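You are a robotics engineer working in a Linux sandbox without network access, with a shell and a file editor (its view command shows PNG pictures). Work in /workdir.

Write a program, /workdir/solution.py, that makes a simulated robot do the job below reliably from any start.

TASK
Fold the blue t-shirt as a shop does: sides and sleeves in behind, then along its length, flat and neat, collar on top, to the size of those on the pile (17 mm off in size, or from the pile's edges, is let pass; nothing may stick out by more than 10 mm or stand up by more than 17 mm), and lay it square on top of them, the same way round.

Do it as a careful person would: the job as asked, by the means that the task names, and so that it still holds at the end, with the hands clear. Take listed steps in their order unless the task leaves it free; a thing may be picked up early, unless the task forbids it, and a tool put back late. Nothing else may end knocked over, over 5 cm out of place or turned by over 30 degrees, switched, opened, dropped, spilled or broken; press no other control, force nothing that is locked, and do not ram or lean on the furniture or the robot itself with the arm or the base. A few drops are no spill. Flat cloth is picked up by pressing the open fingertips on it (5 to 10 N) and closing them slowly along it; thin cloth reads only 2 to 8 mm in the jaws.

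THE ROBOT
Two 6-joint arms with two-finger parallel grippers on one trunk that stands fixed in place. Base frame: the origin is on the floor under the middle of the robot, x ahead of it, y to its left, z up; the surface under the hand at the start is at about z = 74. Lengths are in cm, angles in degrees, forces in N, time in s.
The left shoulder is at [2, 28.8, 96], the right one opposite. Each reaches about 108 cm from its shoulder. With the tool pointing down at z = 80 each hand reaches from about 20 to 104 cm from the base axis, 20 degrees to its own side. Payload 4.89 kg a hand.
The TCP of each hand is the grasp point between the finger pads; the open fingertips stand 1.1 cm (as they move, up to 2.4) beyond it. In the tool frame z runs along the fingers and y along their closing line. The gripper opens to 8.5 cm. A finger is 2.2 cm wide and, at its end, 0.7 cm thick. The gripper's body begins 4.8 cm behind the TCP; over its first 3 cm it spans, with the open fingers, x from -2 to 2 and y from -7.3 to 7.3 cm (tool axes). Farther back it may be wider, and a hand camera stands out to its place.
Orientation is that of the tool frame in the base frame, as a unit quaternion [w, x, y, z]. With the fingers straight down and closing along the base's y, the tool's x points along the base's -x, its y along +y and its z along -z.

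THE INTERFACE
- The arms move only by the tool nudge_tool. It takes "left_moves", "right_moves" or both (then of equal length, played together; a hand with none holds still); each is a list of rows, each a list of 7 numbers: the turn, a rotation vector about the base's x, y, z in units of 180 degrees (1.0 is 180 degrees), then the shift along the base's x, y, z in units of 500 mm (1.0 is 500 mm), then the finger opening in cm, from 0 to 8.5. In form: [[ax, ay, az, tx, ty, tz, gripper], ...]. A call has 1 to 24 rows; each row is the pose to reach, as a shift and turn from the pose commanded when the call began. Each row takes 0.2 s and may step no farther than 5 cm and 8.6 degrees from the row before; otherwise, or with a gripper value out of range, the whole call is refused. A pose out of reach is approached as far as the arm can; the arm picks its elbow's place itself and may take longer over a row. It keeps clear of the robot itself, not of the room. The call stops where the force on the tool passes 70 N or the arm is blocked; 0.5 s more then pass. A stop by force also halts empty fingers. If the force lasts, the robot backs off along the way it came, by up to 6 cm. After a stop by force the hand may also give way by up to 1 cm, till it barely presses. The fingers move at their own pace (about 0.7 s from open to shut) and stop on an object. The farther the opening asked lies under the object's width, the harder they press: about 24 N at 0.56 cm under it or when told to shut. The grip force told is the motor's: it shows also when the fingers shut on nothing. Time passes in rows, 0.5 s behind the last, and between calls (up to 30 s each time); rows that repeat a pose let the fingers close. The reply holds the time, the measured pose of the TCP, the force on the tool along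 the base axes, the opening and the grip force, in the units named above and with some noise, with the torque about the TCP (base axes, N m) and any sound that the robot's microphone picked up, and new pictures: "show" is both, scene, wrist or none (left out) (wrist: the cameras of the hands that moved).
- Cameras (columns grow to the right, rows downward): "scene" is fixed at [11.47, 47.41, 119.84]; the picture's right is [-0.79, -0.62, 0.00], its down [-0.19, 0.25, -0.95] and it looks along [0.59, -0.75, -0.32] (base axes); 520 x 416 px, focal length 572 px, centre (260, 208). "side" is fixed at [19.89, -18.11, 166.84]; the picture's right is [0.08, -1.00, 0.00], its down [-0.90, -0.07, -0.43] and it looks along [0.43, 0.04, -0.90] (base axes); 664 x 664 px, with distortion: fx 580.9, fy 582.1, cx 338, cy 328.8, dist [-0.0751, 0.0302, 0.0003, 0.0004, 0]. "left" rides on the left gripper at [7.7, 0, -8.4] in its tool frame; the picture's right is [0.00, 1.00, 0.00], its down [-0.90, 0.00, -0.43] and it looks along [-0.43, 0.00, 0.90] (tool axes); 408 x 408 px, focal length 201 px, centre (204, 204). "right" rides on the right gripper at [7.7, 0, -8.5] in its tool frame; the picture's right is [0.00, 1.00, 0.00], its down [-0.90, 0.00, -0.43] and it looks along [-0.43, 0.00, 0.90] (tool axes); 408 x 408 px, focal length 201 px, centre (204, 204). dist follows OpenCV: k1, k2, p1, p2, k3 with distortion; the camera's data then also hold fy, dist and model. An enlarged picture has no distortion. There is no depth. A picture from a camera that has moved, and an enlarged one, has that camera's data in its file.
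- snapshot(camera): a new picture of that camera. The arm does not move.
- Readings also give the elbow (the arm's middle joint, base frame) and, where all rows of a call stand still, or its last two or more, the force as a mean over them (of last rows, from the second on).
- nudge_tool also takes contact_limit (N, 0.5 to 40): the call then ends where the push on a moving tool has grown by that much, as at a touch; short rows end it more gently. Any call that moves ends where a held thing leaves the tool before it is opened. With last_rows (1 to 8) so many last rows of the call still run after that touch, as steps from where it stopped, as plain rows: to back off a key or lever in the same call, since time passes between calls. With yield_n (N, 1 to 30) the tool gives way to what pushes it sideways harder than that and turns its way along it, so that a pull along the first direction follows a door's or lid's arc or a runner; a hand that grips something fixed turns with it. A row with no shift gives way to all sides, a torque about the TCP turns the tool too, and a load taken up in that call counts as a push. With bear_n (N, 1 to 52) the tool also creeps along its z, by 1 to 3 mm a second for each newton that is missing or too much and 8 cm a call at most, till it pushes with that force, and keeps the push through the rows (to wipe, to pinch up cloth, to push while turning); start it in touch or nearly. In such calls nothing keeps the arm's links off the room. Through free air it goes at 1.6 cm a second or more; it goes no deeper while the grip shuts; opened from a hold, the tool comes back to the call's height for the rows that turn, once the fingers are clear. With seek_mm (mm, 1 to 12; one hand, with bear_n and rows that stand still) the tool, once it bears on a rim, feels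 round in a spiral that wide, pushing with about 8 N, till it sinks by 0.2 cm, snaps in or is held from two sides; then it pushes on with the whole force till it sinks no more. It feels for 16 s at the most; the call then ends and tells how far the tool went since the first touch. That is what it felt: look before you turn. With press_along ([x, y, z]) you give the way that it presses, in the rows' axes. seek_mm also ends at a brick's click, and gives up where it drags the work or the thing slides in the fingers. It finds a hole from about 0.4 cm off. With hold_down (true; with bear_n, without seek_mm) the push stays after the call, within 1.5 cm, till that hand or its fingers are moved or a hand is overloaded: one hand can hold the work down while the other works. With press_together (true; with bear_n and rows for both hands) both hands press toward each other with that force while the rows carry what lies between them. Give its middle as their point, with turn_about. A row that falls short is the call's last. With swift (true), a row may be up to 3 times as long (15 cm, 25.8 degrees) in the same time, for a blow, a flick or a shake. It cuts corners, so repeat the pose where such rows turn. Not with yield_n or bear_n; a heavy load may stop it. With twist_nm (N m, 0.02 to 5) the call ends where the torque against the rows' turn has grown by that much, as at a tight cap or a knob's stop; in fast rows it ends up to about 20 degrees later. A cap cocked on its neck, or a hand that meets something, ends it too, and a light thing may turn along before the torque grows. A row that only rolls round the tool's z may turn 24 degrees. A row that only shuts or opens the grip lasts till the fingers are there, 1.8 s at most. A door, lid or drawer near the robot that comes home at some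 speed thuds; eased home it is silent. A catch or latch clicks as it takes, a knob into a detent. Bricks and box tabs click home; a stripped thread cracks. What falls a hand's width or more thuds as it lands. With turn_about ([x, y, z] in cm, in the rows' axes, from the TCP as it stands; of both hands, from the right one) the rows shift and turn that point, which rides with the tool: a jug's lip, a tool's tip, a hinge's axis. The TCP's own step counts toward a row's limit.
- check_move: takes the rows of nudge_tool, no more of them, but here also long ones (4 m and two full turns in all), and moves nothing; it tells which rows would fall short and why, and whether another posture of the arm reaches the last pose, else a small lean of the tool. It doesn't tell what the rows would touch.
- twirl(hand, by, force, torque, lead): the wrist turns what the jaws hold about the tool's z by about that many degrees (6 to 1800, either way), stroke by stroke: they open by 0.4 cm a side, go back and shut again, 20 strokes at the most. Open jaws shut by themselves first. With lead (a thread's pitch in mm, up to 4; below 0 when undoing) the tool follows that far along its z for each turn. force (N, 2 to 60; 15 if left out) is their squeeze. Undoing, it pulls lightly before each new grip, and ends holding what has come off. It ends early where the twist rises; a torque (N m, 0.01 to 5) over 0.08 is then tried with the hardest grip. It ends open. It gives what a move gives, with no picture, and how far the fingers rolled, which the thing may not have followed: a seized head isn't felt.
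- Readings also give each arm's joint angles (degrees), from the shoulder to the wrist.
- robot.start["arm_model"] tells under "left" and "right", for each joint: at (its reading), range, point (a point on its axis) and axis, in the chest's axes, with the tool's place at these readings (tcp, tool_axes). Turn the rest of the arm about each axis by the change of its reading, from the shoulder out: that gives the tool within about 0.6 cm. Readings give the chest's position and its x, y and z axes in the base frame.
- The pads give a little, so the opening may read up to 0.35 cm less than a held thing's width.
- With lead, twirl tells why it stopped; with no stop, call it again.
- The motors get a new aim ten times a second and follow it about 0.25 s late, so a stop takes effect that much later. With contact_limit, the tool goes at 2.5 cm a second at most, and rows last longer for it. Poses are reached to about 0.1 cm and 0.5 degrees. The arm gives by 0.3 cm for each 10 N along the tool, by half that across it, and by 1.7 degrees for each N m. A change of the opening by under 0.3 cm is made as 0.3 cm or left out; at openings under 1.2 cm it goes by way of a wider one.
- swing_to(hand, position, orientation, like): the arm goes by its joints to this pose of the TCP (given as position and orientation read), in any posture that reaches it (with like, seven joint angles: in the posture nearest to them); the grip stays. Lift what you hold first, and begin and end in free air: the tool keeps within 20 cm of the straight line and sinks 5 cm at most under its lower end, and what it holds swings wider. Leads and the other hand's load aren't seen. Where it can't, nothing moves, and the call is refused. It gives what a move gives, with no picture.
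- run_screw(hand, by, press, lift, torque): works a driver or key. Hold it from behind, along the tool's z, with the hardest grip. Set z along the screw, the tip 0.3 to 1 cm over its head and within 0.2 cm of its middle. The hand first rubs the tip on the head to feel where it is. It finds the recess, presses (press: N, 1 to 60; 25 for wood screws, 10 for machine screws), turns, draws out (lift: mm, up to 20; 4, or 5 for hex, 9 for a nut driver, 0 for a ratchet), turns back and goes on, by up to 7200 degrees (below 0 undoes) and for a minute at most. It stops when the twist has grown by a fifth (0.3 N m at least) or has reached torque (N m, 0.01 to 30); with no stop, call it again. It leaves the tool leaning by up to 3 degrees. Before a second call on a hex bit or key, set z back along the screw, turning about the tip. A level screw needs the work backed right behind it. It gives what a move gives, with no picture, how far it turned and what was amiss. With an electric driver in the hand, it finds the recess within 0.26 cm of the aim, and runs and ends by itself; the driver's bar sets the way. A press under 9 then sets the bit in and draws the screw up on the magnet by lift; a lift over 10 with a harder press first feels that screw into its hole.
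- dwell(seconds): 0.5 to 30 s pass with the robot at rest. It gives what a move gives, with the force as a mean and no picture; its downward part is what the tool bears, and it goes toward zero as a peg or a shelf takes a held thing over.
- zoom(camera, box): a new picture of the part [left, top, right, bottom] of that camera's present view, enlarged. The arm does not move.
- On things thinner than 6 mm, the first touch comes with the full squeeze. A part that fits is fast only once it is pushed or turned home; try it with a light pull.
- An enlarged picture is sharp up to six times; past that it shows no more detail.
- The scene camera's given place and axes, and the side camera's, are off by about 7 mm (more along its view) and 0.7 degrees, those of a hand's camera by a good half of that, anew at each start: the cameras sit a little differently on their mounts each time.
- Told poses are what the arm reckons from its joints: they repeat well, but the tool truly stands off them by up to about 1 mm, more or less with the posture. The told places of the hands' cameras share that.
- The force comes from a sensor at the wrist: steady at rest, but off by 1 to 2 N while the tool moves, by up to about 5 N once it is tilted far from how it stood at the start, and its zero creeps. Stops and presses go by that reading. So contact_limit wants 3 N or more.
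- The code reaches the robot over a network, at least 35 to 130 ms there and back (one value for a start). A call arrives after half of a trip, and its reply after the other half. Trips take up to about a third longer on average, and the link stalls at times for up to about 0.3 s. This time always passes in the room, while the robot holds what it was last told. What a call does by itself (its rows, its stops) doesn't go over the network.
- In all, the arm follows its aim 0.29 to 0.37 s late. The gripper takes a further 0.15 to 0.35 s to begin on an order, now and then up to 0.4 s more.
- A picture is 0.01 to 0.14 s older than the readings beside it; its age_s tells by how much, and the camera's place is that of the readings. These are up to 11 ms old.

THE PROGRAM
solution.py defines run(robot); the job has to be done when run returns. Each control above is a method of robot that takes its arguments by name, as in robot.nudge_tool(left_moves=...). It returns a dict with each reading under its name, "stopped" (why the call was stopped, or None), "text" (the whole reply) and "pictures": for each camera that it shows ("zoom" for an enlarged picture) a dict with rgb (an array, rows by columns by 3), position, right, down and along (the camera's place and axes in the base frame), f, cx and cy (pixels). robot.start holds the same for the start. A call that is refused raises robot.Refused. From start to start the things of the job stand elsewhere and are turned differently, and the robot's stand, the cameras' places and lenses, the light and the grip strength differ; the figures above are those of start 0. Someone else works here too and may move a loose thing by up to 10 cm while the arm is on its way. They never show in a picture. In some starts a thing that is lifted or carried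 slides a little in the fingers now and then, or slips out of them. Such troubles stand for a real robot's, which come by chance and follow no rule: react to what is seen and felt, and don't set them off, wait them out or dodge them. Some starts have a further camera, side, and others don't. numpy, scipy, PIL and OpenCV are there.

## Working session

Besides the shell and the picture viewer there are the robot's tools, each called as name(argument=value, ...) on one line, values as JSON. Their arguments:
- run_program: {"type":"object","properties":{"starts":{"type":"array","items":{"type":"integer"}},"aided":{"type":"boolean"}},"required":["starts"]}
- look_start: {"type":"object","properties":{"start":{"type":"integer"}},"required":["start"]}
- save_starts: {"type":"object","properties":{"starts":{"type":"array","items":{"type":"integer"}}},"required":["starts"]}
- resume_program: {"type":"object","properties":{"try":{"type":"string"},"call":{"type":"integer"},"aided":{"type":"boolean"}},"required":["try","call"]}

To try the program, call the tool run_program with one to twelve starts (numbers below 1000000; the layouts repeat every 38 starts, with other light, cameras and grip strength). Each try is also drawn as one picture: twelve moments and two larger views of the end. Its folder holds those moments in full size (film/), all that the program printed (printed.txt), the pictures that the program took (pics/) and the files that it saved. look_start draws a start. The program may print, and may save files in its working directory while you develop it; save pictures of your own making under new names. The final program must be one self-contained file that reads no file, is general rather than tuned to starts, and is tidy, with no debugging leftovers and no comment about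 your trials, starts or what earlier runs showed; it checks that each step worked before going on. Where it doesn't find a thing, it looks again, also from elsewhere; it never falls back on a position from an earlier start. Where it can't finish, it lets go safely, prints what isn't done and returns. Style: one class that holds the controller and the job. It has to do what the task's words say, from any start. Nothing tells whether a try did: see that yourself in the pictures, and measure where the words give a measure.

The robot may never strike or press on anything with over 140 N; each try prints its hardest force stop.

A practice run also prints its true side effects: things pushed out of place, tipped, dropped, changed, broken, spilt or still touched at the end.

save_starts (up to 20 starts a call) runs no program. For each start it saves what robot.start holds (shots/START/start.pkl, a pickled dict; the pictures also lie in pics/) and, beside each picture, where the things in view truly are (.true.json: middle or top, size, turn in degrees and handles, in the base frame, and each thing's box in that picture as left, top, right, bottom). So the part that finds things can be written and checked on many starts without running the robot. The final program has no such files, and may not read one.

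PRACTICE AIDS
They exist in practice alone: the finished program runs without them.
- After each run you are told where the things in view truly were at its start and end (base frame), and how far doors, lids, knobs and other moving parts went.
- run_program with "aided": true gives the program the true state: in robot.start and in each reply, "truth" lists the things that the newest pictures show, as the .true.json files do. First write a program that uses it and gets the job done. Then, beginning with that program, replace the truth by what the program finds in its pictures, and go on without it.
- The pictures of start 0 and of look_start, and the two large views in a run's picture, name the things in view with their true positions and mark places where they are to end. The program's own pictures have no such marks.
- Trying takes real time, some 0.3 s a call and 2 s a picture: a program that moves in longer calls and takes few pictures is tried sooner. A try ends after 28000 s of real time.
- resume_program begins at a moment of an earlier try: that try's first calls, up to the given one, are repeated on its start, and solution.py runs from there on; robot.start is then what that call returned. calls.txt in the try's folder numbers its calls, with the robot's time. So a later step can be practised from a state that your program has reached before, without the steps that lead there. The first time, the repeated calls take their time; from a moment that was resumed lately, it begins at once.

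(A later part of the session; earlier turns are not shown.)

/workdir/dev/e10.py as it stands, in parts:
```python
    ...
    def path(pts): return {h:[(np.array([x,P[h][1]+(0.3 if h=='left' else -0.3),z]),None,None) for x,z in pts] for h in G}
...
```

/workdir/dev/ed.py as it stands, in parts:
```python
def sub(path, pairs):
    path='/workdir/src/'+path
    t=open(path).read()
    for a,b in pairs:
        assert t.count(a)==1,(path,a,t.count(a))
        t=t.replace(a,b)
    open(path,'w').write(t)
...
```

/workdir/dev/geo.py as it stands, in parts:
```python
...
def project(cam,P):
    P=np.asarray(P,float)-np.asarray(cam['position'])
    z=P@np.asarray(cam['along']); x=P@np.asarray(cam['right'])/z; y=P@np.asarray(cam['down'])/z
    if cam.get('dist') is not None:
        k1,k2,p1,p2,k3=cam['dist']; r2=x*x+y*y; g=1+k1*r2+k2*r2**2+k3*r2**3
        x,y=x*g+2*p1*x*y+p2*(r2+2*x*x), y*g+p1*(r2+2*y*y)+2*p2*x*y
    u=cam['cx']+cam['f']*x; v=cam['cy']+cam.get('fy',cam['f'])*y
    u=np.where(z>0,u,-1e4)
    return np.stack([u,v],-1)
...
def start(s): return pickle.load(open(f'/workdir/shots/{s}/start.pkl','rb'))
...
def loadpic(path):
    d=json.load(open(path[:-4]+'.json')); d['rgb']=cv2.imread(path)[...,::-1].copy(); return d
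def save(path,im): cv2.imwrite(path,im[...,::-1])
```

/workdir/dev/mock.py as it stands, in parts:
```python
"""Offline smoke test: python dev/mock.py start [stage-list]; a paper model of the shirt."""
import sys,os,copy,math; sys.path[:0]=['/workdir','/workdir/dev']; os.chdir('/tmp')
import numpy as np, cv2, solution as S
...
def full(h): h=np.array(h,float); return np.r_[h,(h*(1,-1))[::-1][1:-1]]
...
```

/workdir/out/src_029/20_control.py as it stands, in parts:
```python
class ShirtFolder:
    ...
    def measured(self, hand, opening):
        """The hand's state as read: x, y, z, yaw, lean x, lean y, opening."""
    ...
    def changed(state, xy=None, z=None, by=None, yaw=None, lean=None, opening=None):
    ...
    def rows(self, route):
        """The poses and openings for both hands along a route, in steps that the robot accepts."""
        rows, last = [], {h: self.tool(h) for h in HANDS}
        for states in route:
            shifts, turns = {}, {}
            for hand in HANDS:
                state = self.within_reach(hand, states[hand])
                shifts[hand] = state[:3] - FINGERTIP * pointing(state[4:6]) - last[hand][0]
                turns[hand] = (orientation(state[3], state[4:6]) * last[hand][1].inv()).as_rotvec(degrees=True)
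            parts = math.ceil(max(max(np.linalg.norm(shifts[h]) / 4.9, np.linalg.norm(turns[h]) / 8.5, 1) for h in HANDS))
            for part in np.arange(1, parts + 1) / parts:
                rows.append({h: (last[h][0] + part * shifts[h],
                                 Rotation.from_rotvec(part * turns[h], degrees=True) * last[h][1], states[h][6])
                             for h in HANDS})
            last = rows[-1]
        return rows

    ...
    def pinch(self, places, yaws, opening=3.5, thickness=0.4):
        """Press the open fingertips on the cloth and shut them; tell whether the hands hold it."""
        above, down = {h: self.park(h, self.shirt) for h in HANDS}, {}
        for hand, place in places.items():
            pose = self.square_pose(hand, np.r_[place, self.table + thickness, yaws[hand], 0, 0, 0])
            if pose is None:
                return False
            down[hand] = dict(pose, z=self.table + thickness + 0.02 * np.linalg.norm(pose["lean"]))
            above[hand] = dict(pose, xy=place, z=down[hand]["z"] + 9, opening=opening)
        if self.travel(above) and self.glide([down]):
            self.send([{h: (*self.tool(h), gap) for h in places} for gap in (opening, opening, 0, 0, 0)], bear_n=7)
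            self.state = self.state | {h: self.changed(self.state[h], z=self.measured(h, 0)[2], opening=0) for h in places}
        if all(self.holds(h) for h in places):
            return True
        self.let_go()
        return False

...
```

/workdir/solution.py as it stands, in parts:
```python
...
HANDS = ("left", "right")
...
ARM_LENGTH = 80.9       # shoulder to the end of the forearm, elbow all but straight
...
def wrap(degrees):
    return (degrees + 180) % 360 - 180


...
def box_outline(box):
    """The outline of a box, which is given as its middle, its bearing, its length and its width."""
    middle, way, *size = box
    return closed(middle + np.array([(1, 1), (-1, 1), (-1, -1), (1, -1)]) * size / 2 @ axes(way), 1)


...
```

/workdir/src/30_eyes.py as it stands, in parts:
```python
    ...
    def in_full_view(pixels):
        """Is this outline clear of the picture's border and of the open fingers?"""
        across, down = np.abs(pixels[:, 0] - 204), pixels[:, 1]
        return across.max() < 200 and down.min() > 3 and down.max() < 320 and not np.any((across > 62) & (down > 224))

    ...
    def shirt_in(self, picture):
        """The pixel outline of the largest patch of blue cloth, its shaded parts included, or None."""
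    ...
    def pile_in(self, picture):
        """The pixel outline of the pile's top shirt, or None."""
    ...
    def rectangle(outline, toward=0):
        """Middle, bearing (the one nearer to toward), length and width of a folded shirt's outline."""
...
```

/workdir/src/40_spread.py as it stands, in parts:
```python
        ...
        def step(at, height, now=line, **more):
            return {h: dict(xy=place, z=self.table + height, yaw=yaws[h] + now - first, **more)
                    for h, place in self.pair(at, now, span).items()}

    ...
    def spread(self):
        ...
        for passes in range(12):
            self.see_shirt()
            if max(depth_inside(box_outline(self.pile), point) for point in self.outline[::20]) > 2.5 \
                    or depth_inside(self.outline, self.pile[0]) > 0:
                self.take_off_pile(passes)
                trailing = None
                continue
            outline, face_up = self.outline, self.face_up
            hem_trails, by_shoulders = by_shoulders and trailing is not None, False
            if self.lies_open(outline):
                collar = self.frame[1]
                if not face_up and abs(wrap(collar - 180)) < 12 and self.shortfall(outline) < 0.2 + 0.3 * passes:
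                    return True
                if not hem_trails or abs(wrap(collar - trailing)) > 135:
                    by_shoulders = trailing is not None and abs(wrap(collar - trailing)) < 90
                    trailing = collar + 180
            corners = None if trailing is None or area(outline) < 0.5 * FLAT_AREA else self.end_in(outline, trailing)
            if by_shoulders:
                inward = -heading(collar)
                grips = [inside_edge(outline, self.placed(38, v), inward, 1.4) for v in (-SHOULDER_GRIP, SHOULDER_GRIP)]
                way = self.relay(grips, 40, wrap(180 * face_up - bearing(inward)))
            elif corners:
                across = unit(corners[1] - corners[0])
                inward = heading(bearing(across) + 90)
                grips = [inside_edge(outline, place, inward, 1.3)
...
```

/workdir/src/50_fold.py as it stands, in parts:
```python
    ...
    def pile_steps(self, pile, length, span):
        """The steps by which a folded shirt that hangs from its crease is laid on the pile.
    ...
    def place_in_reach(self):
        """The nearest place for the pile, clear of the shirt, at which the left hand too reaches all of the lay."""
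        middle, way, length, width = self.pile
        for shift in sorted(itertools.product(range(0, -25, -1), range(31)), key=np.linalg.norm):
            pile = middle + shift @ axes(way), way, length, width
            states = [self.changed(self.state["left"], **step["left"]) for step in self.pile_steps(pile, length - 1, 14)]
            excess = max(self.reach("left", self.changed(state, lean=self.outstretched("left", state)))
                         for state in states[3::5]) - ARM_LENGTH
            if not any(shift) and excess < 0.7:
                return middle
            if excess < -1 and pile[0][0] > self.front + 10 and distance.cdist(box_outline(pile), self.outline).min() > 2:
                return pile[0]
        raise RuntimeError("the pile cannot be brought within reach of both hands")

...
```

```bash
cd /workdir && cat > /tmp/e.py <<'EOF'
import sys; sys.path.insert(0,'/workdir/dev')
from ed import *
sub('40_spread.py',[
('''            hem_trails, by_shoulders = by_shoulders and trailing is not None, False
''','''            hem_trails, by_shoulders = by_shoulders, False
'''),
('''                if not hem_trails or abs(wrap(collar - trailing)) > 135:
                    by_shoulders = trailing is not None and abs(wrap(collar - trailing)) < 90
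                    trailing = collar + 180
''','''                if trailing is None or abs(wrap(collar - trailing)) > 90:
                    trailing = collar + 180
                else:
                    by_shoulders = not hem_trails
'''),
])
sub('20_control.py',[
('''            parts = math.ceil(max(max(np.linalg.norm(shifts[h]) / 4.9, np.linalg.norm(turns[h]) / 8.5, 1) for h in HANDS))
''','''            parts = math.ceil(max(max(np.linalg.norm(shifts[h]) / 4.9, np.linalg.norm(turns[h]) / 8.5, 1)
                                  for h in HANDS))
'''),
('''            self.state = self.state | {h: self.changed(self.state[h], z=self.measured(h, 0)[2], opening=0) for h in places}
''','''            self.state = self.state | {h: self.changed(self.state[h], z=self.measured(h, 0)[2], opening=0)
                                       for h in places}
'''),
])
sub('50_fold.py',[
('''            states = [self.changed(self.state["left"], **step["left"]) for step in self.pile_steps(pile, length - 1, 14)]
''','''            steps = self.pile_steps(pile, length - 1, 14)
            states = [self.changed(self.state["left"], **step["left"]) for step in steps[3::5]]
'''),
('''for state in states[3::5]) - ARM_LENGTH''','''for state in states) - ARM_LENGTH'''),
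('''            if excess < -1 and pile[0][0] > self.front + 10 and distance.cdist(box_outline(pile), self.outline).min() > 2:
''','''            clear = pile[0][0] > self.front + 10 and distance.cdist(box_outline(pile), self.outline).min() > 2
            if excess < -1 and clear:
'''),
])
EOF
python /tmp/e.py; ./mk.sh x7; python dev/mock.py 21 23 2 | tail;  awk 'length>120{print FILENAME":"FNR": "length}' src/*.py
cat > final.sh <<'EOF'
#!/bin/bash
cd /workdir; cat src/*.py > solution.py; python -c "import solution"; python -m pyflakes solution.py 2>/dev/null; wc -l solution.py
EOF
chmod +x final.sh; ./final.sh; grep -n -B2 -A1 "# -------" solution.py | head -40
```

```text
The shirt lies folded on the pile.
21 time 230 left 7
The shirt lies folded on the pile.
23 time 362 left 0
The shirt lies folded on the pile.
2 time 328 left 0
1117 solution.py
168-        self.camera_error = np.zeros(3)                             # of the right hand's camera, in tool axes
169-
170:    # ------------------------------------------------------------------ arms
171-
--
276-        return dict(zip(HANDS, arms + min(itertools.product(*choices), key=cost) - turn / 2))
277-
278:    # ------------------------------------------------------------ controller
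279-
--
422-                    both(by=(0, 0, 4), lean=0)], 3)
423-
424:    # ------------------------------------------------------------------ eyes
425-
--
621-        self.face_up = self.shows_print(picture, pixels)
622-
623:    # ---------------------------------------------------------------- survey
624-
--
700-        return box_outline(self.pile)[:, 1].max(), self.left_end
701-
702:    # ------------------------------------------------------------- spreading
703-
--
868-        return False
869-
870:    # --------------------------------------------------------------- folding
871-
--
956-        return abs(box[2] + 1 - self.pile[2]) < 1.8 and abs(box[3] + 0.8 - self.pile[3]) < 2
957-
958:    # --------------------------------------------------------------- piling
959-
--
1083-                   for point in to_plane(picture, pixels, self.pile_top - PILE_EDGE))
1084-
1085:    # ------------------------------------------------------------------- job
1086-
```

run_program(starts=[304,306,310,313,318,319,325,327,331,332,334,336], aided=false)

```text
start 304: the program ran to its end; ended at 278 s after 112 calls; force stops 0; side effects: none; picture: runs/030_start304/film.png
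truly, at the start (base frame, cm): blue t-shirt middle [57.9, -10.1, 76.6], its own corners (two of the hem, then the upper outer ends) [[59.6, -10.8, 74.1], [56.6, -4.9, 74.1], [54.7, -1.1, 74.5], [64.0, -17.8, 74.1]], the middle of its top edge [58.6, 1.4, 74.1], 24% lying open; folded yellow t-shirt middle [52.7, -51.1, 77.1], turned -62.0 degrees; scrap tray middle [62.5, 29.0, 75.1], turned -94.0 degrees; folded grey t-shirt middle [53.3, -50.6, 75.0], turned -64.0 degrees; worn drive wheel middle [45.5, 25.0, 74.8], turned -90.0 degrees; new drive wheel middle [49.5, 32.0, 74.8], turned -90.0 degrees; extruder leaflet middle [82.9, 45.0, 87.3], turned -90.0 degrees
truly, at the end (base frame, cm): blue t-shirt middle [52.5, -51.6, 79.4], its own corners (two of the hem, then the upper outer ends) [[58.6, -40.1, 78.4], [58.9, -53.1, 79.9], [57.9, -48.1, 80.1], [56.1, -54.6, 79.4]], the middle of its top edge [62.6, -45.7, 78.3], 28% lying open; folded yellow t-shirt middle [52.7, -51.1, 77.1], turned -62.0 degrees; folded grey t-shirt middle [53.3, -50.6, 75.0], turned -64.0 degrees; worn drive wheel middle [45.5, 25.0, 74.8], turned -90.0 degrees; new drive wheel middle [49.5, 32.0, 74.8], turned -90.0 degrees; scrap tray middle [62.5, 29.0, 75.1], turned -94.0 degrees
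The shirt lies folded on the pile.

start 306: the program ran to its end; ended at 458 s after 197 calls; force stops 0; side effects: none; picture: runs/030_start306/film.png
truly, at the start (base frame, cm): blue t-shirt middle [49.7, -1.8, 76.6], its own corners (two of the hem, then the upper outer ends) [[51.6, -1.6, 74.1], [46.1, 2.2, 74.1], [42.6, 4.5, 74.5], [58.8, -5.6, 74.1]], the middle of its top edge [44.8, 8.7, 74.1], 24% lying open; scrap tray middle [47.5, 39.0, 75.1], turned -94.0 degrees; folded yellow t-shirt middle [54.2, -45.6, 77.1], turned -88.0 degrees; extruder leaflet middle [67.9, 55.0, 87.3], turned -90.0 degrees; folded grey t-shirt middle [55.2, -45.1, 75.0], turned -91.0 degrees
truly, at the end (base frame, cm): blue t-shirt middle [52.8, -45.6, 79.3], its own corners (two of the hem, then the upper outer ends) [[59.0, -40.2, 79.0], [60.7, -50.6, 78.7], [56.6, -51.1, 79.7], [60.0, -45.1, 79.4]], the middle of its top edge [65.2, -44.5, 78.3], 30% lying open; folded yellow t-shirt middle [54.2, -45.6, 77.1], turned -88.0 degrees; folded grey t-shirt middle [55.2, -45.1, 75.0], turned -91.0 degrees
The shirt lies folded on the pile.

start 310: the program ran to its end; ended at 1038 s after 417 calls; force stops 0; side effects: none; picture: runs/030_start310/film.png
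truly, at the start (base frame, cm): blue t-shirt middle [48.7, -19.6, 76.6], its own corners (two of the hem, then the upper outer ends) [[50.6, -19.8, 74.1], [45.9, -15.0, 74.1], [42.8, -12.1, 74.5], [57.0, -25.0, 74.1]], the middle of its top edge [45.8, -8.4, 74.1], 24% lying open; folded yellow t-shirt middle [39.2, -47.7, 77.1], turned -94.0 degrees; folded grey t-shirt middle [40.2, -47.8, 75.0], turned -97.0 degrees; scrap tray middle [47.5, 24.0, 75.1], turned -94.0 degrees
truly, at the end (base frame, cm): blue t-shirt middle [38.6, -47.6, 79.3], its own corners (two of the hem, then the upper outer ends) [[46.0, -44.8, 78.4], [44.4, -49.6, 78.4], [45.3, -42.7, 79.6], [43.4, -51.4, 79.4]], the middle of its top edge [51.5, -49.4, 77.3], 30% lying open; folded yellow t-shirt middle [39.2, -47.7, 77.1], turned -94.0 degrees; folded grey t-shirt middle [40.2, -47.8, 75.0], turned -97.0 degrees; worn drive wheel middle [30.5, 20.0, 74.8], turned -90.0 degrees; scrap tray middle [47.5, 24.0, 75.1], turned -94.0 degrees; new drive wheel middle [34.5, 27.0, 74.8], turned -90.0 degrees
The shirt lies folded on the pile.

start 313: the program ran to its end; ended at 223 s after 90 calls; force stops 0; side effects: none; picture: runs/030_start313/film.png
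truly, at the start (base frame, cm): blue t-shirt middle [78.4, -12.8, 76.6], its own corners (two of the hem, then the upper outer ends) [[80.0, -13.8, 74.1], [77.8, -7.5, 74.1], [76.3, -3.6, 74.5], [83.5, -21.3, 74.1]], the middle of its top edge [80.5, -1.5, 74.1], 24% lying open; folded yellow t-shirt middle [74.0, -38.9, 77.1], turned -73.0 degrees; folded grey t-shirt middle [74.9, -37.8, 75.0], turned -75.0 degrees; worn drive wheel middle [60.5, 30.0, 74.8], turned -90.0 degrees; new drive wheel middle [64.5, 37.0, 74.8], turned -90.0 degrees
truly, at the end (base frame, cm): blue t-shirt middle [73.1, -40.0, 79.3], its own corners (two of the hem, then the upper outer ends) [[80.5, -32.1, 78.6], [81.7, -40.6, 78.6], [81.1, -41.2, 78.9], [77.5, -42.6, 79.1]], the middle of its top edge [83.8, -36.0, 78.3], 29% lying open; folded yellow t-shirt middle [74.0, -38.9, 77.1], turned -73.0 degrees; folded grey t-shirt middle [74.9, -37.8, 75.0], turned -75.0 degrees; worn drive wheel middle [60.5, 30.0, 74.8], turned -90.0 degrees
The shirt lies folded on the pile.

start 318: the program ran to its end; ended at 274 s after 113 calls; force stops 0; side effects: none; picture: runs/030_start318/film.png
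truly, at the start (base frame, cm): blue t-shirt middle [59.8, -10.4, 76.6], its own corners (two of the hem, then the upper outer ends) [[61.2, -11.7, 74.1], [60.1, -5.1, 74.1], [59.4, -1.0, 74.5], [63.3, -19.7, 74.1]], the middle of its top edge [63.9, 0.3, 74.1], 24% lying open; scrap tray middle [62.5, 29.0, 75.1], turned -94.0 degrees; worn drive wheel middle [45.5, 25.0, 74.8], turned -90.0 degrees; new drive wheel middle [49.5, 32.0, 74.8], turned -90.0 degrees; folded yellow t-shirt middle [51.8, -51.2, 77.1], turned -111.0 degrees; folded grey t-shirt middle [52.7, -50.8, 75.0], turned -113.0 degrees; extruder leaflet middle [82.9, 45.0, 87.3], turned -90.0 degrees
truly, at the end (base frame, cm): blue t-shirt middle [51.1, -51.6, 79.3], its own corners (two of the hem, then the upper outer ends) [[60.2, -50.6, 78.4], [57.0, -58.7, 78.5], [57.4, -48.6, 80.3], [52.6, -56.5, 79.3]], the middle of its top edge [62.1, -57.2, 77.9], 29% lying open; folded yellow t-shirt middle [51.8, -51.2, 77.1], turned -111.0 degrees; folded grey t-shirt middle [52.7, -50.8, 75.0], turned -113.0 degrees; worn drive wheel middle [45.5, 25.0, 74.8], turned -90.0 degrees; new drive wheel middle [49.5, 32.0, 74.8], turned -90.0 degrees; scrap tray middle [62.5, 29.0, 75.1], turned -94.0 degrees
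The shirt lies folded on the pile.

start 319: the program ran to its end; ended at 269 s after 112 calls; force stops 0; side effects: none; picture: runs/030_start319/film.png
truly, at the start (base frame, cm): blue t-shirt middle [46.3, -2.2, 76.6], its own corners (two of the hem, then the upper outer ends) [[47.7, -3.5, 74.1], [46.8, 3.2, 74.1], [46.2, 7.3, 74.5], [49.5, -11.5, 74.1]], the middle of its top edge [50.8, 8.4, 74.1], 24% lying open; folded yellow t-shirt middle [37.2, -33.1, 77.1], turned -69.0 degrees; scrap tray middle [47.5, 44.0, 75.1], turned -94.0 degrees; folded grey t-shirt middle [38.0, -32.2, 75.0], turned -72.0 degrees; extruder leaflet middle [67.9, 60.0, 87.3], turned -90.0 degrees
truly, at the end (base frame, cm): blue t-shirt middle [36.1, -33.7, 79.3], its own corners (two of the hem, then the upper outer ends) [[42.2, -25.5, 78.4], [44.3, -33.3, 78.6], [40.4, -31.1, 80.3], [40.9, -37.3, 79.1]], the middle of its top edge [47.3, -28.7, 78.3], 29% lying open; folded yellow t-shirt middle [37.2, -33.1, 77.1], turned -69.0 degrees; folded grey t-shirt middle [38.0, -32.2, 75.0], turned -72.0 degrees
The shirt lies folded on the pile.

start 325: the program ran to its end; ended at 354 s after 139 calls; force stops 0; side effects: none; picture: runs/030_start325/film.png
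truly, at the start (base frame, cm): blue t-shirt middle [65.0, -35.5, 76.6], its own corners (two of the hem, then the upper outer ends) [[66.9, -35.5, 74.1], [61.6, -31.4, 74.1], [58.2, -28.8, 74.5], [73.8, -39.9, 74.1]], the middle of its top edge [60.7, -24.8, 74.1], 24% lying open; worn drive wheel middle [50.5, 0.0, 74.8], turned -90.0 degrees; new drive wheel middle [54.5, 7.0, 74.8], turned -90.0 degrees; folded yellow t-shirt middle [58.1, -71.7, 77.1], turned -114.0 degrees; scrap tray middle [67.5, 4.0, 75.1], turned -94.0 degrees; folded grey t-shirt middle [59.0, -71.3, 75.0], turned -117.0 degrees
truly, at the end (base frame, cm): blue t-shirt middle [55.9, -70.3, 79.3], its own corners (two of the hem, then the upper outer ends) [[62.9, -70.1, 78.6], [59.7, -75.6, 78.8], [63.7, -71.7, 79.1], [56.3, -74.8, 79.4]], the middle of its top edge [66.4, -77.0, 78.3], 30% lying open; folded yellow t-shirt middle [57.0, -70.2, 77.1], turned -117.0 degrees; new drive wheel middle [54.5, 7.0, 74.8], turned -90.0 degrees; worn drive wheel middle [50.5, 0.0, 74.8], turned -90.0 degrees; folded grey t-shirt middle [56.8, -70.3, 75.0], turned -118.0 degrees; scrap tray middle [67.5, 4.0, 75.1], turned -94.0 degrees
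The shirt lies folded on the pile.

start 327: the program ran to its end; ended at 323 s after 132 calls; force stops 0; side effects: none; picture: runs/030_start327/film.png
truly, at the start (base frame, cm): blue t-shirt middle [75.7, -2.8, 76.6], its own corners (two of the hem, then the upper outer ends) [[77.4, -3.7, 74.1], [74.8, 2.5, 74.1], [73.1, 6.3, 74.5], [81.3, -10.9, 74.1]], the middle of its top edge [77.2, 8.6, 74.1], 24% lying open; folded yellow t-shirt middle [78.0, -35.7, 77.1], turned -112.0 degrees; worn drive wheel middle [60.5, 40.0, 74.8], turned -90.0 degrees; folded grey t-shirt middle [78.9, -35.3, 75.0], turned -115.0 degrees; new drive wheel middle [64.5, 47.0, 74.8], turned -90.0 degrees; scrap tray middle [77.5, 44.0, 75.1], turned -94.0 degrees
truly, at the end (base frame, cm): blue t-shirt middle [76.9, -35.1, 79.5], its own corners (two of the hem, then the upper outer ends) [[87.2, -32.8, 78.6], [82.8, -37.9, 78.4], [83.0, -37.1, 80.6], [76.9, -40.3, 79.8]], the middle of its top edge [88.5, -36.3, 78.3], 28% lying open; folded yellow t-shirt middle [77.4, -35.1, 77.1], turned -103.0 degrees; folded grey t-shirt middle [78.0, -36.0, 75.0], turned -106.0 degrees
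The shirt lies folded on the pile.

start 331: the program ran to its end; ended at 234 s after 91 calls; force stops 0; side effects: none; picture: runs/030_start331/film.png
truly, at the start (base frame, cm): blue t-shirt middle [66.2, -15.7, 76.6], its own corners (two of the hem, then the upper outer ends) [[67.9, -16.5, 74.1], [65.2, -10.4, 74.1], [63.4, -6.6, 74.5], [72.0, -23.7, 74.1]], the middle of its top edge [67.5, -4.2, 74.1], 23% lying open; folded yellow t-shirt middle [67.7, -53.6, 77.1], turned -58.0 degrees; folded grey t-shirt middle [68.2, -53.1, 75.0], turned -61.0 degrees; worn drive wheel middle [55.5, 25.0, 74.8], turned -90.0 degrees; new drive wheel middle [59.5, 32.0, 74.8], turned -90.0 degrees; scrap tray middle [72.5, 29.0, 75.1], turned -94.0 degrees
truly, at the end (base frame, cm): blue t-shirt middle [67.0, -54.7, 79.3], its own corners (two of the hem, then the upper outer ends) [[67.9, -44.3, 78.8], [73.9, -55.0, 78.8], [71.1, -51.8, 78.7], [71.4, -55.8, 80.1]], the middle of its top edge [77.8, -49.0, 78.3], 31% lying open; folded yellow t-shirt middle [67.7, -53.6, 77.1], turned -58.0 degrees; folded grey t-shirt middle [68.2, -53.1, 75.0], turned -61.0 degrees; worn drive wheel middle [55.5, 25.0, 74.8], turned -90.0 degrees; new drive wheel middle [59.5, 32.0, 74.8], turned -90.0 degrees
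The shirt lies folded on the pile.

start 332: the program ran to its end; ended at 330 s after 132 calls; force stops 0; side effects: none; picture: runs/030_start332/film.png
truly, at the start (base frame, cm): blue t-shirt middle [71.8, -6.9, 76.6], its own corners (two of the hem, then the upper outer ends) [[73.7, -7.4, 74.1], [69.6, -2.1, 74.1], [67.0, 1.3, 74.5], [79.3, -13.4, 74.1]], the middle of its top edge [70.4, 4.5, 74.1], 24% lying open; scrap tray middle [72.5, 39.0, 75.1], turned -94.0 degrees; folded yellow t-shirt middle [77.0, -39.2, 77.1], turned -111.0 degrees; worn drive wheel middle [55.5, 35.0, 74.8], turned -90.0 degrees; new drive wheel middle [59.5, 42.0, 74.8], turned -90.0 degrees; folded grey t-shirt middle [77.9, -38.8, 75.0], turned -114.0 degrees; extruder leaflet middle [92.9, 55.0, 87.3], turned -90.0 degrees
truly, at the end (base frame, cm): blue t-shirt middle [75.2, -38.5, 79.4], its own corners (two of the hem, then the upper outer ends) [[83.6, -36.7, 78.5], [79.3, -41.7, 78.3], [81.3, -42.9, 78.4], [77.1, -40.5, 80.1]], the middle of its top edge [86.5, -43.1, 77.8], 29% lying open; folded yellow t-shirt middle [75.6, -38.0, 77.1], turned -108.0 degrees; folded grey t-shirt middle [76.2, -38.7, 75.0], turned -110.0 degrees
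The shirt lies folded on the pile.

start 334: the program ran to its end; ended at 283 s after 112 calls; force stops 0; side effects: none; picture: runs/030_start334/film.png
truly, at the start (base frame, cm): blue t-shirt middle [57.7, -11.0, 76.6], its own corners (two of the hem, then the upper outer ends) [[59.5, -11.5, 74.1], [55.5, -6.1, 74.1], [53.0, -2.8, 74.5], [65.0, -17.6, 74.1]], the middle of its top edge [56.4, 0.4, 74.1], 24% lying open; folded yellow t-shirt middle [55.1, -45.9, 77.1], turned -121.0 degrees; folded grey t-shirt middle [55.9, -45.6, 75.0], turned -124.0 degrees; scrap tray middle [52.5, 34.0, 75.1], turned -94.0 degrees; worn drive wheel middle [35.5, 30.0, 74.8], turned -90.0 degrees; extruder leaflet middle [72.9, 50.0, 87.3], turned -90.0 degrees; new drive wheel middle [39.5, 37.0, 74.8], turned -90.0 degrees
truly, at the end (base frame, cm): blue t-shirt middle [54.2, -45.0, 79.3], its own corners (two of the hem, then the upper outer ends) [[62.4, -45.8, 78.5], [58.2, -51.7, 78.7], [62.0, -44.9, 79.6], [55.2, -50.2, 79.2]], the middle of its top edge [65.0, -51.5, 78.3], 30% lying open; folded yellow t-shirt middle [55.1, -45.9, 77.1], turned -121.0 degrees; folded grey t-shirt middle [55.9, -45.6, 75.0], turned -124.0 degrees; worn drive wheel middle [35.5, 30.0, 74.8], turned -90.0 degrees; scrap tray middle [52.5, 34.0, 75.1], turned -94.0 degrees
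The shirt lies folded on the pile.

start 336: the program ran to its end; ended at 748 s after 306 calls; force stops 0; side effects: none; picture: runs/030_start336/film.png
truly, at the start (base frame, cm): blue t-shirt middle [48.9, -23.3, 76.6], its own corners (two of the hem, then the upper outer ends) [[50.8, -23.7, 74.1], [46.6, -18.5, 74.1], [44.0, -15.2, 74.5], [56.5, -29.6, 74.1]], the middle of its top edge [47.3, -11.9, 74.1], 24% lying open; folded yellow t-shirt middle [46.4, -48.9, 77.1], turned -89.0 degrees; folded grey t-shirt middle [47.4, -48.5, 75.0], turned -92.0 degrees; scrap tray middle [47.5, 24.0, 75.1], turned -94.0 degrees
truly, at the end (base frame, cm): blue t-shirt middle [44.7, -49.0, 79.2], its own corners (two of the hem, then the upper outer ends) [[51.2, -47.3, 78.9], [52.1, -51.8, 78.6], [48.7, -45.9, 79.8], [51.5, -50.5, 79.3]], the middle of its top edge [57.6, -48.2, 78.3], 30% lying open; folded yellow t-shirt middle [46.4, -48.9, 77.1], turned -89.0 degrees; folded grey t-shirt middle [47.4, -48.5, 75.0], turned -92.0 degrees; scrap tray middle [47.5, 24.0, 75.1], turned -94.0 degrees; worn drive wheel middle [30.5, 20.0, 74.8], turned -90.0 degrees; new drive wheel middle [34.5, 27.0, 74.8], turned -90.0 degrees
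The shirt lies folded on the pile.
```

```bash
cd /workdir; cp -r src out/src_030; cp solution.py out/solution_030.py; cat dev/fin.py; cat dev/fin2.py
```

```text
# fin.py run px starts...: package, laid and patted shirt in the pile's frame, with the true pile drawn
import sys,re,glob; sys.path[:0]=['/workdir','/workdir/dev']
import os; os.chdir('/tmp')
import numpy as np, cv2
from geo import *
src=''.join(open(f).read() for f in sorted(glob.glob('/workdir/src/*.py'))); S={}; exec(src,S); exec(open('/workdir/dev/layouts.py').read(),S)
f=S['ShirtFolder'].__new__(S['ShirtFolder']); f.table=74.
run,px=sys.argv[1],int(sys.argv[2]); H=float(os.environ.get("H",16)); ims=[]; N=int(os.environ.get('N',2))
for s in sys.argv[3:]:
    L=S['LAY'][int(s)%38]; d=f'/workdir/runs/{run}_start{s}'; row=[]
    for p in sorted(glob.glob(d+'/pics/*right.png'))[3:]:
        P=loadpic(p); o=f.shirt_in(P)
        if o is None or not f.in_full_view(o): continue
        c=S['centroid'](S['to_plane'](P,o,79.3)); on=np.linalg.norm(c-L['pile'])<11
        z=79.3 if on else 75.3; o=S['to_plane'](P,o,z); m,w,l,wd=f.rectangle(o,0)
        if l>30 or (not on and S['area'](o)<.8*l*wd): continue
        if on: m,w=np.array(L['pile']),L['yaw']+90
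        g=np.linspace(H,-H,px); pts=m+np.stack(np.meshgrid(g,g,indexing='ij'),-1)@S['axes'](w)
        uv=S['to_pixels'](P,np.concatenate([pts,np.full((px,px,1),z)],-1)).astype(np.float32)
        im=cv2.remap(P['rgb'],uv[...,0],uv[...,1],cv2.INTER_CUBIC).astype(np.float32)
        b=np.median(im[px//2-40:px//2+40,px//2-40:px//2+40,2]); im=np.clip(im*170/b,0,255).astype(np.uint8).copy()
        k=px/2/H; cv2.rectangle(im,(int(px/2-9.45*k),int(px/2-11.45*k)),(int(px/2+9.45*k),int(px/2+11.45*k)),(255,0,0),1)
        cv2.putText(im,f'{s}:{os.path.basename(p)[:3]}',(3,px-5),0,0.5,(255,0,0),1,cv2.LINE_AA); row.append((on,im))
    ims+=([im for on,im in row if not on][-1:] if N>1 else [])+[im for on,im in row if on][-max(1,N-1):]
C=int(os.environ.get('C',6)); rows=[ims[i:i+C] for i in range(0,len(ims),C)]
save('/workdir/out/a.png',np.vstack([np.hstack(r+[np.zeros((px,px,3),np.uint8)]*(C-len(r))) for r in rows]))
# fin2.py run px starts...: every last look at the shirt on the pile (one per attempt), with the true pile drawn
import sys,re,glob,os; sys.path[:0]=['/workdir','/workdir/dev']; os.chdir('/tmp')
import numpy as np, cv2
from geo import *
src=''.join(open(f).read() for f in sorted(glob.glob('/workdir/src/*.py'))); S={}; exec(src,S); exec(open('/workdir/dev/layouts.py').read(),S)
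run,px=sys.argv[1],int(sys.argv[2]); H=13.5; ims=[]
for s in sys.argv[3:]:
    L=S['LAY'][int(s)%38]; d=f'/workdir/runs/{run}_start{s}'; k=-1; last=None; ks=[]
    pics=[p for p in sorted(glob.glob(d+'/pics/*right.png')) if not os.path.basename(p).startswith('000')]
    m,w=np.array(L['pile']),L['yaw']+90
    for l in open(d+'/log.txt'):
        if '] snap' in l: k+=1
        if '> laid' in l: last=k
        if l.startswith('    Y [(['):
            y=[t for t in eval(l[6:]) if t[0][2]>76]
            if y: m,w=np.array(y[0][0][:2]),y[0][1]+90
        if 'ATTEMPT' in l and last: ks.append((last,m,w)); last=None
    for k,m,w in ks:
        P=loadpic(pics[k]); g=np.linspace(H,-H,px); pts=m+np.stack(np.meshgrid(g,g,indexing='ij'),-1)@S['axes'](w)
        uv=S['to_pixels'](P,np.concatenate([pts,np.full((px,px,1),79.2)],-1)).astype(np.float32)
        im=cv2.remap(P['rgb'],uv[...,0],uv[...,1],cv2.INTER_CUBIC).astype(np.float32)
        b=np.median(im[px//5:px//3,px//3:2*px//3,2]); im=np.clip(im*150/b,0,255).astype(np.uint8).copy()
        q=px/2/H; cv2.rectangle(im,(int(px/2-9.45*q),int(px/2-11.45*q)),(int(px/2+9.45*q),int(px/2+11.45*q)),(255,0,0),1)
        cv2.putText(im,f'{s}:{os.path.basename(pics[k])[:3]}',(3,px-5),0,0.5,(255,0,0),1,cv2.LINE_AA); ims.append(im)
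C=int(os.environ.get('C',5)); rows=[ims[i:i+C] for i in range(0,len(ims),C)]
save('/workdir/out/a.png',np.vstack([np.hstack(r+[np.zeros((px,px,3),np.uint8)]*(C-len(r))) for r in rows]))
```

```bash
cd /workdir && cat > dev/judge.py <<'EOF'
# judge.py run px start[:x,y,yaw]...: last picture in the true pile's frame, and the edges' offsets (camera error taken out by the truth)
import sys,re,glob,os; sys.path[:0]=['/workdir','/workdir/dev']; os.chdir('/tmp')
import numpy as np, cv2
from geo import *
src=''.join(open(f).read() for f in sorted(glob.glob('/workdir/src/*.py'))); S={}; exec(src,S); exec(open('/workdir/dev/layouts.py').read(),S)
f=S['ShirtFolder'].__new__(S['ShirtFolder']); f.table=74.
run,px=sys.argv[1],int(sys.argv[2]); H=14; ims=[]; half=np.array([11.45,9.45])
for a in sys.argv[3:]:
    s,*e=a.split(':'); L=S['LAY'][int(s)%38]; d=f'/workdir/runs/{run}_start{s}'; m,w=np.array(L['pile']),L['yaw']+90
    ps=sorted(glob.glob(d+'/pics/*right.png')); err=np.zeros(2)
    for p in ps[1:]:
        P=loadpic(p); o=f.pile_in(P)
        if o is None or not f.in_full_view(o) or abs(P['right'][1])<0.9 or P['position'][2]>114: continue
        c=f.rectangle(S['to_plane'](P,o,77.3))[0]
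        if np.linalg.norm(c-m)<1.6 and np.linalg.norm(np.array(P['position'][:2])-m)<12: err=c-m
    if e: x=eval(e[0]); m,w=np.array(x[:2]),x[2]+90
    P=loadpic(ps[-1]); P['position']=np.array(P['position'])-np.r_[err,0]; z=79.1
    o=(S['closed'](S['to_plane'](P,f.shirt_in(P),z))-m)@S['axes'](w).T
    far,main=(np.percentile([-o,o],q,axis=1)-half for q in (100,85)); b=f.rectangle(o,0)
    print(s,'size %.1f x %.1f turn %.1f'%(b[2],b[3],b[1]),'| far crease,collar,right,left',np.round(far.T.ravel(),1),'main',np.round(main.T.ravel(),1),'cam',np.round(err,1))
    g=np.linspace(H,-H,px); pts=m+np.stack(np.meshgrid(g,g,indexing='ij'),-1)@S['axes'](w)
    uv=S['to_pixels'](P,np.concatenate([pts,np.full((px,px,1),z)],-1)).astype(np.float32)
    im=cv2.remap(P['rgb'],uv[...,0],uv[...,1],cv2.INTER_CUBIC).astype(np.float32)
    k=np.median(im[px//5:px//3,px//3:2*px//3,2]); im=np.clip(im*150/k,0,255).astype(np.uint8).copy()
    q=px/2/H; cv2.rectangle(im,(int(px/2-9.45*q),int(px/2-11.45*q)),(int(px/2+9.45*q),int(px/2+11.45*q)),(255,0,0),1)
    cv2.putText(im,s,(3,px-5),0,0.6,(255,0,0),1,cv2.LINE_AA); ims.append(im)
C=int(os.environ.get('C',4)); rows=[ims[i:i+C] for i in range(0,len(ims),C)]
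save('/workdir/out/a.png',np.vstack([np.hstack(r+[np.zeros((px,px,3),np.uint8)]*(C-len(r))) for r in rows]))
EOF
python dev/judge.py 030 340 304 306 310 313 318 319 325:57,-70.2,-117 327:77.4,-35.1,-103 331 332:75.6,-38,-108 334 336
```

```text
304 size 22.3 x 18.1 turn -1.5 | far crease,collar,right,left [-0.8  0.4 -0.4 -0.3] main [-1.4 -0.6 -1.  -0.9] cam [0.1 0. ]
306 size 23.4 x 19.4 turn 1.7 | far crease,collar,right,left [ 0.9 -0.  -0.1  1.1] main [ 0.4 -0.9 -0.7  0.1] cam [-0.3 -0.1]
310 size 24.3 x 19.0 turn 0.4 | far crease,collar,right,left [-0.1  1.8  0.2 -0. ] main [-0.5  0.4 -0.1 -0.5] cam [-0.4  0.1]
313 size 23.0 x 19.6 turn 0.8 | far crease,collar,right,left [0.1 0.3 0.7 0.2] main [-0.2 -1.2 -0.1 -0.5] cam [-0.4 -0.1]
318 size 23.1 x 19.5 turn -2.7 | far crease,collar,right,left [-0.2  0.8  1.  -0.1] main [-0.5 -0.1  0.5 -1.2] cam [-0.5 -0.3]
319 size 24.0 x 19.0 turn 0.2 | far crease,collar,right,left [ 0.4  1.  -0.   0.2] main [ 0.1 -0.7 -0.4 -0.4] cam [-0.3 -0.5]
325 size 24.2 x 19.6 turn -4.4 | far crease,collar,right,left [ 0.2  1.2  1.3 -0.2] main [-0.2  0.   0.6 -0.8] cam [-0.2  0. ]
327 size 22.4 x 18.5 turn 1.0 | far crease,collar,right,left [-0.3  0.2 -0.4  0.1] main [-0.8 -0.9 -0.7 -0.6] cam [ 0.  -0.3]
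331 size 23.5 x 19.9 turn -1.6 | far crease,collar,right,left [0.5 0.2 1.2 0. ] main [ 0.  -0.7  0.4 -0.5] cam [-0.1 -0.9]
332 size 22.2 x 17.9 turn -3.8 | far crease,collar,right,left [-0.9  0.1  0.3 -0.8] main [-1.2 -0.5 -0.5 -1.1] cam [0.  0.7]
334 size 24.3 x 19.7 turn -1.0 | far crease,collar,right,left [0.6 1.  0.2 0.8] main [ 0.3 -0.4 -0.6  0.1] cam [-0.1  0.1]
336 size 24.4 x 19.3 turn 3.3 | far crease,collar,right,left [ 0.8  1.1 -0.   0.8] main [ 0.5 -0.3 -0.4 -0.2] cam [-0.3  0.2]
```

View /workdir/out/a.png

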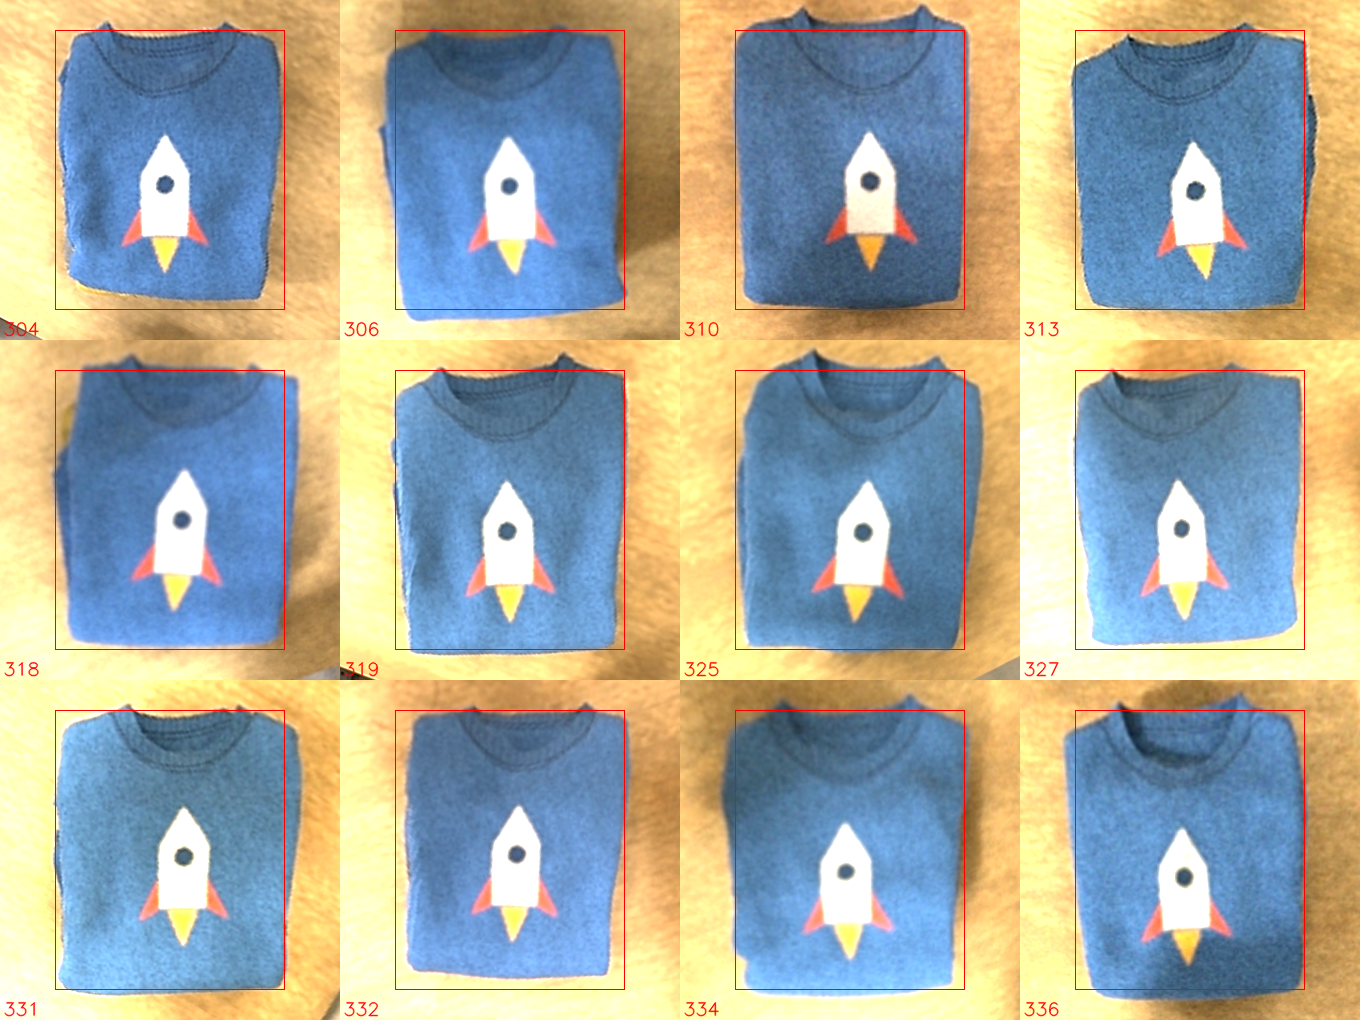

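```bash
cd /workdir && cat > dev/seq3.py <<'EOF'
# seq3.py run px start:lo:hi ... : top views of the shirt (no log needed); MAXA limits the area
import sys,re,glob,os; sys.path[:0]=['/workdir','/workdir/dev']; os.chdir('/tmp')
import numpy as np, cv2
from geo import *
src=''.join(open(f).read() for f in sorted(glob.glob('/workdir/src/*.py'))); S={}; exec(src,S); exec(open('/workdir/dev/layouts.py').read(),S)
f=S['ShirtFolder'].__new__(S['ShirtFolder']); f.table=74.
run,px=sys.argv[1],int(sys.argv[2]); ims=[]
for a in sys.argv[3:]:
    s,lo,hi=a.split(':'); d=f'/workdir/runs/{run}_start{s}'; L=S['LAY'][int(s)%38]; prev=None
    for p in sorted(glob.glob(d+'/pics/*right.png')):
        n=int(os.path.basename(p)[:3])
        if not int(lo)<=n<=int(hi): continue
        P=loadpic(p); o=f.shirt_in(P)
        if o is None or not f.in_full_view(o): continue
        q=S['to_plane'](P,o,79.1); on=np.linalg.norm(S['centroid'](q)-L['pile'])<8; z=79.1 if on else 74.8
        o=S['to_plane'](P,o,z); c=(o.min(0)+o.max(0))/2; b=f.rectangle(o,0); small=b[2]<28 and S['area'](o)>.8*b[2]*b[3]
        if os.environ.get('SMALL') and not (small or (b[2]>40 and b[3]<23 and S['area'](o)>.8*b[2]*b[3])): continue
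        H=14.5 if small else 29; m,w=(np.array(L['pile']),L['yaw']+90) if on else (c,0)
        g=np.linspace(H,-H,px); pts=m+np.stack(np.meshgrid(g,g,indexing='ij'),-1)@S['axes'](w)
        uv=S['to_pixels'](P,np.concatenate([pts,np.full((px,px,1),z)],-1)).astype(np.float32)
        im=cv2.remap(P['rgb'],uv[...,0],uv[...,1],cv2.INTER_CUBIC).astype(np.float32)
        k=np.median(im[...,2][im[...,2]>1.3*im[...,0]]); im=np.clip(im*160/k,0,255).astype(np.uint8).copy(); q=px/2/H
        if on: cv2.rectangle(im,(int(px/2-9.45*q),int(px/2-11.45*q)),(int(px/2+9.45*q),int(px/2+11.45*q)),(255,0,0),1)
        cv2.putText(im,f'{s}:{n} {b[2]:.1f}x{b[3]:.1f}',(3,px-5),0,0.45,(255,0,0),1,cv2.LINE_AA); ims.append(im)
C=int(os.environ.get('C',8)); rows=[ims[i:i+C] for i in range(0,len(ims),C)]
save('/workdir/out/a.png',np.vstack([np.hstack(r+[np.zeros((px,px,3),np.uint8)]*(C-len(r))) for r in rows]))
EOF
SMALL=1 C=8 python dev/seq3.py 030 210 306:30:600 310:30:600 336:30:600
```

```text
(no output)
```

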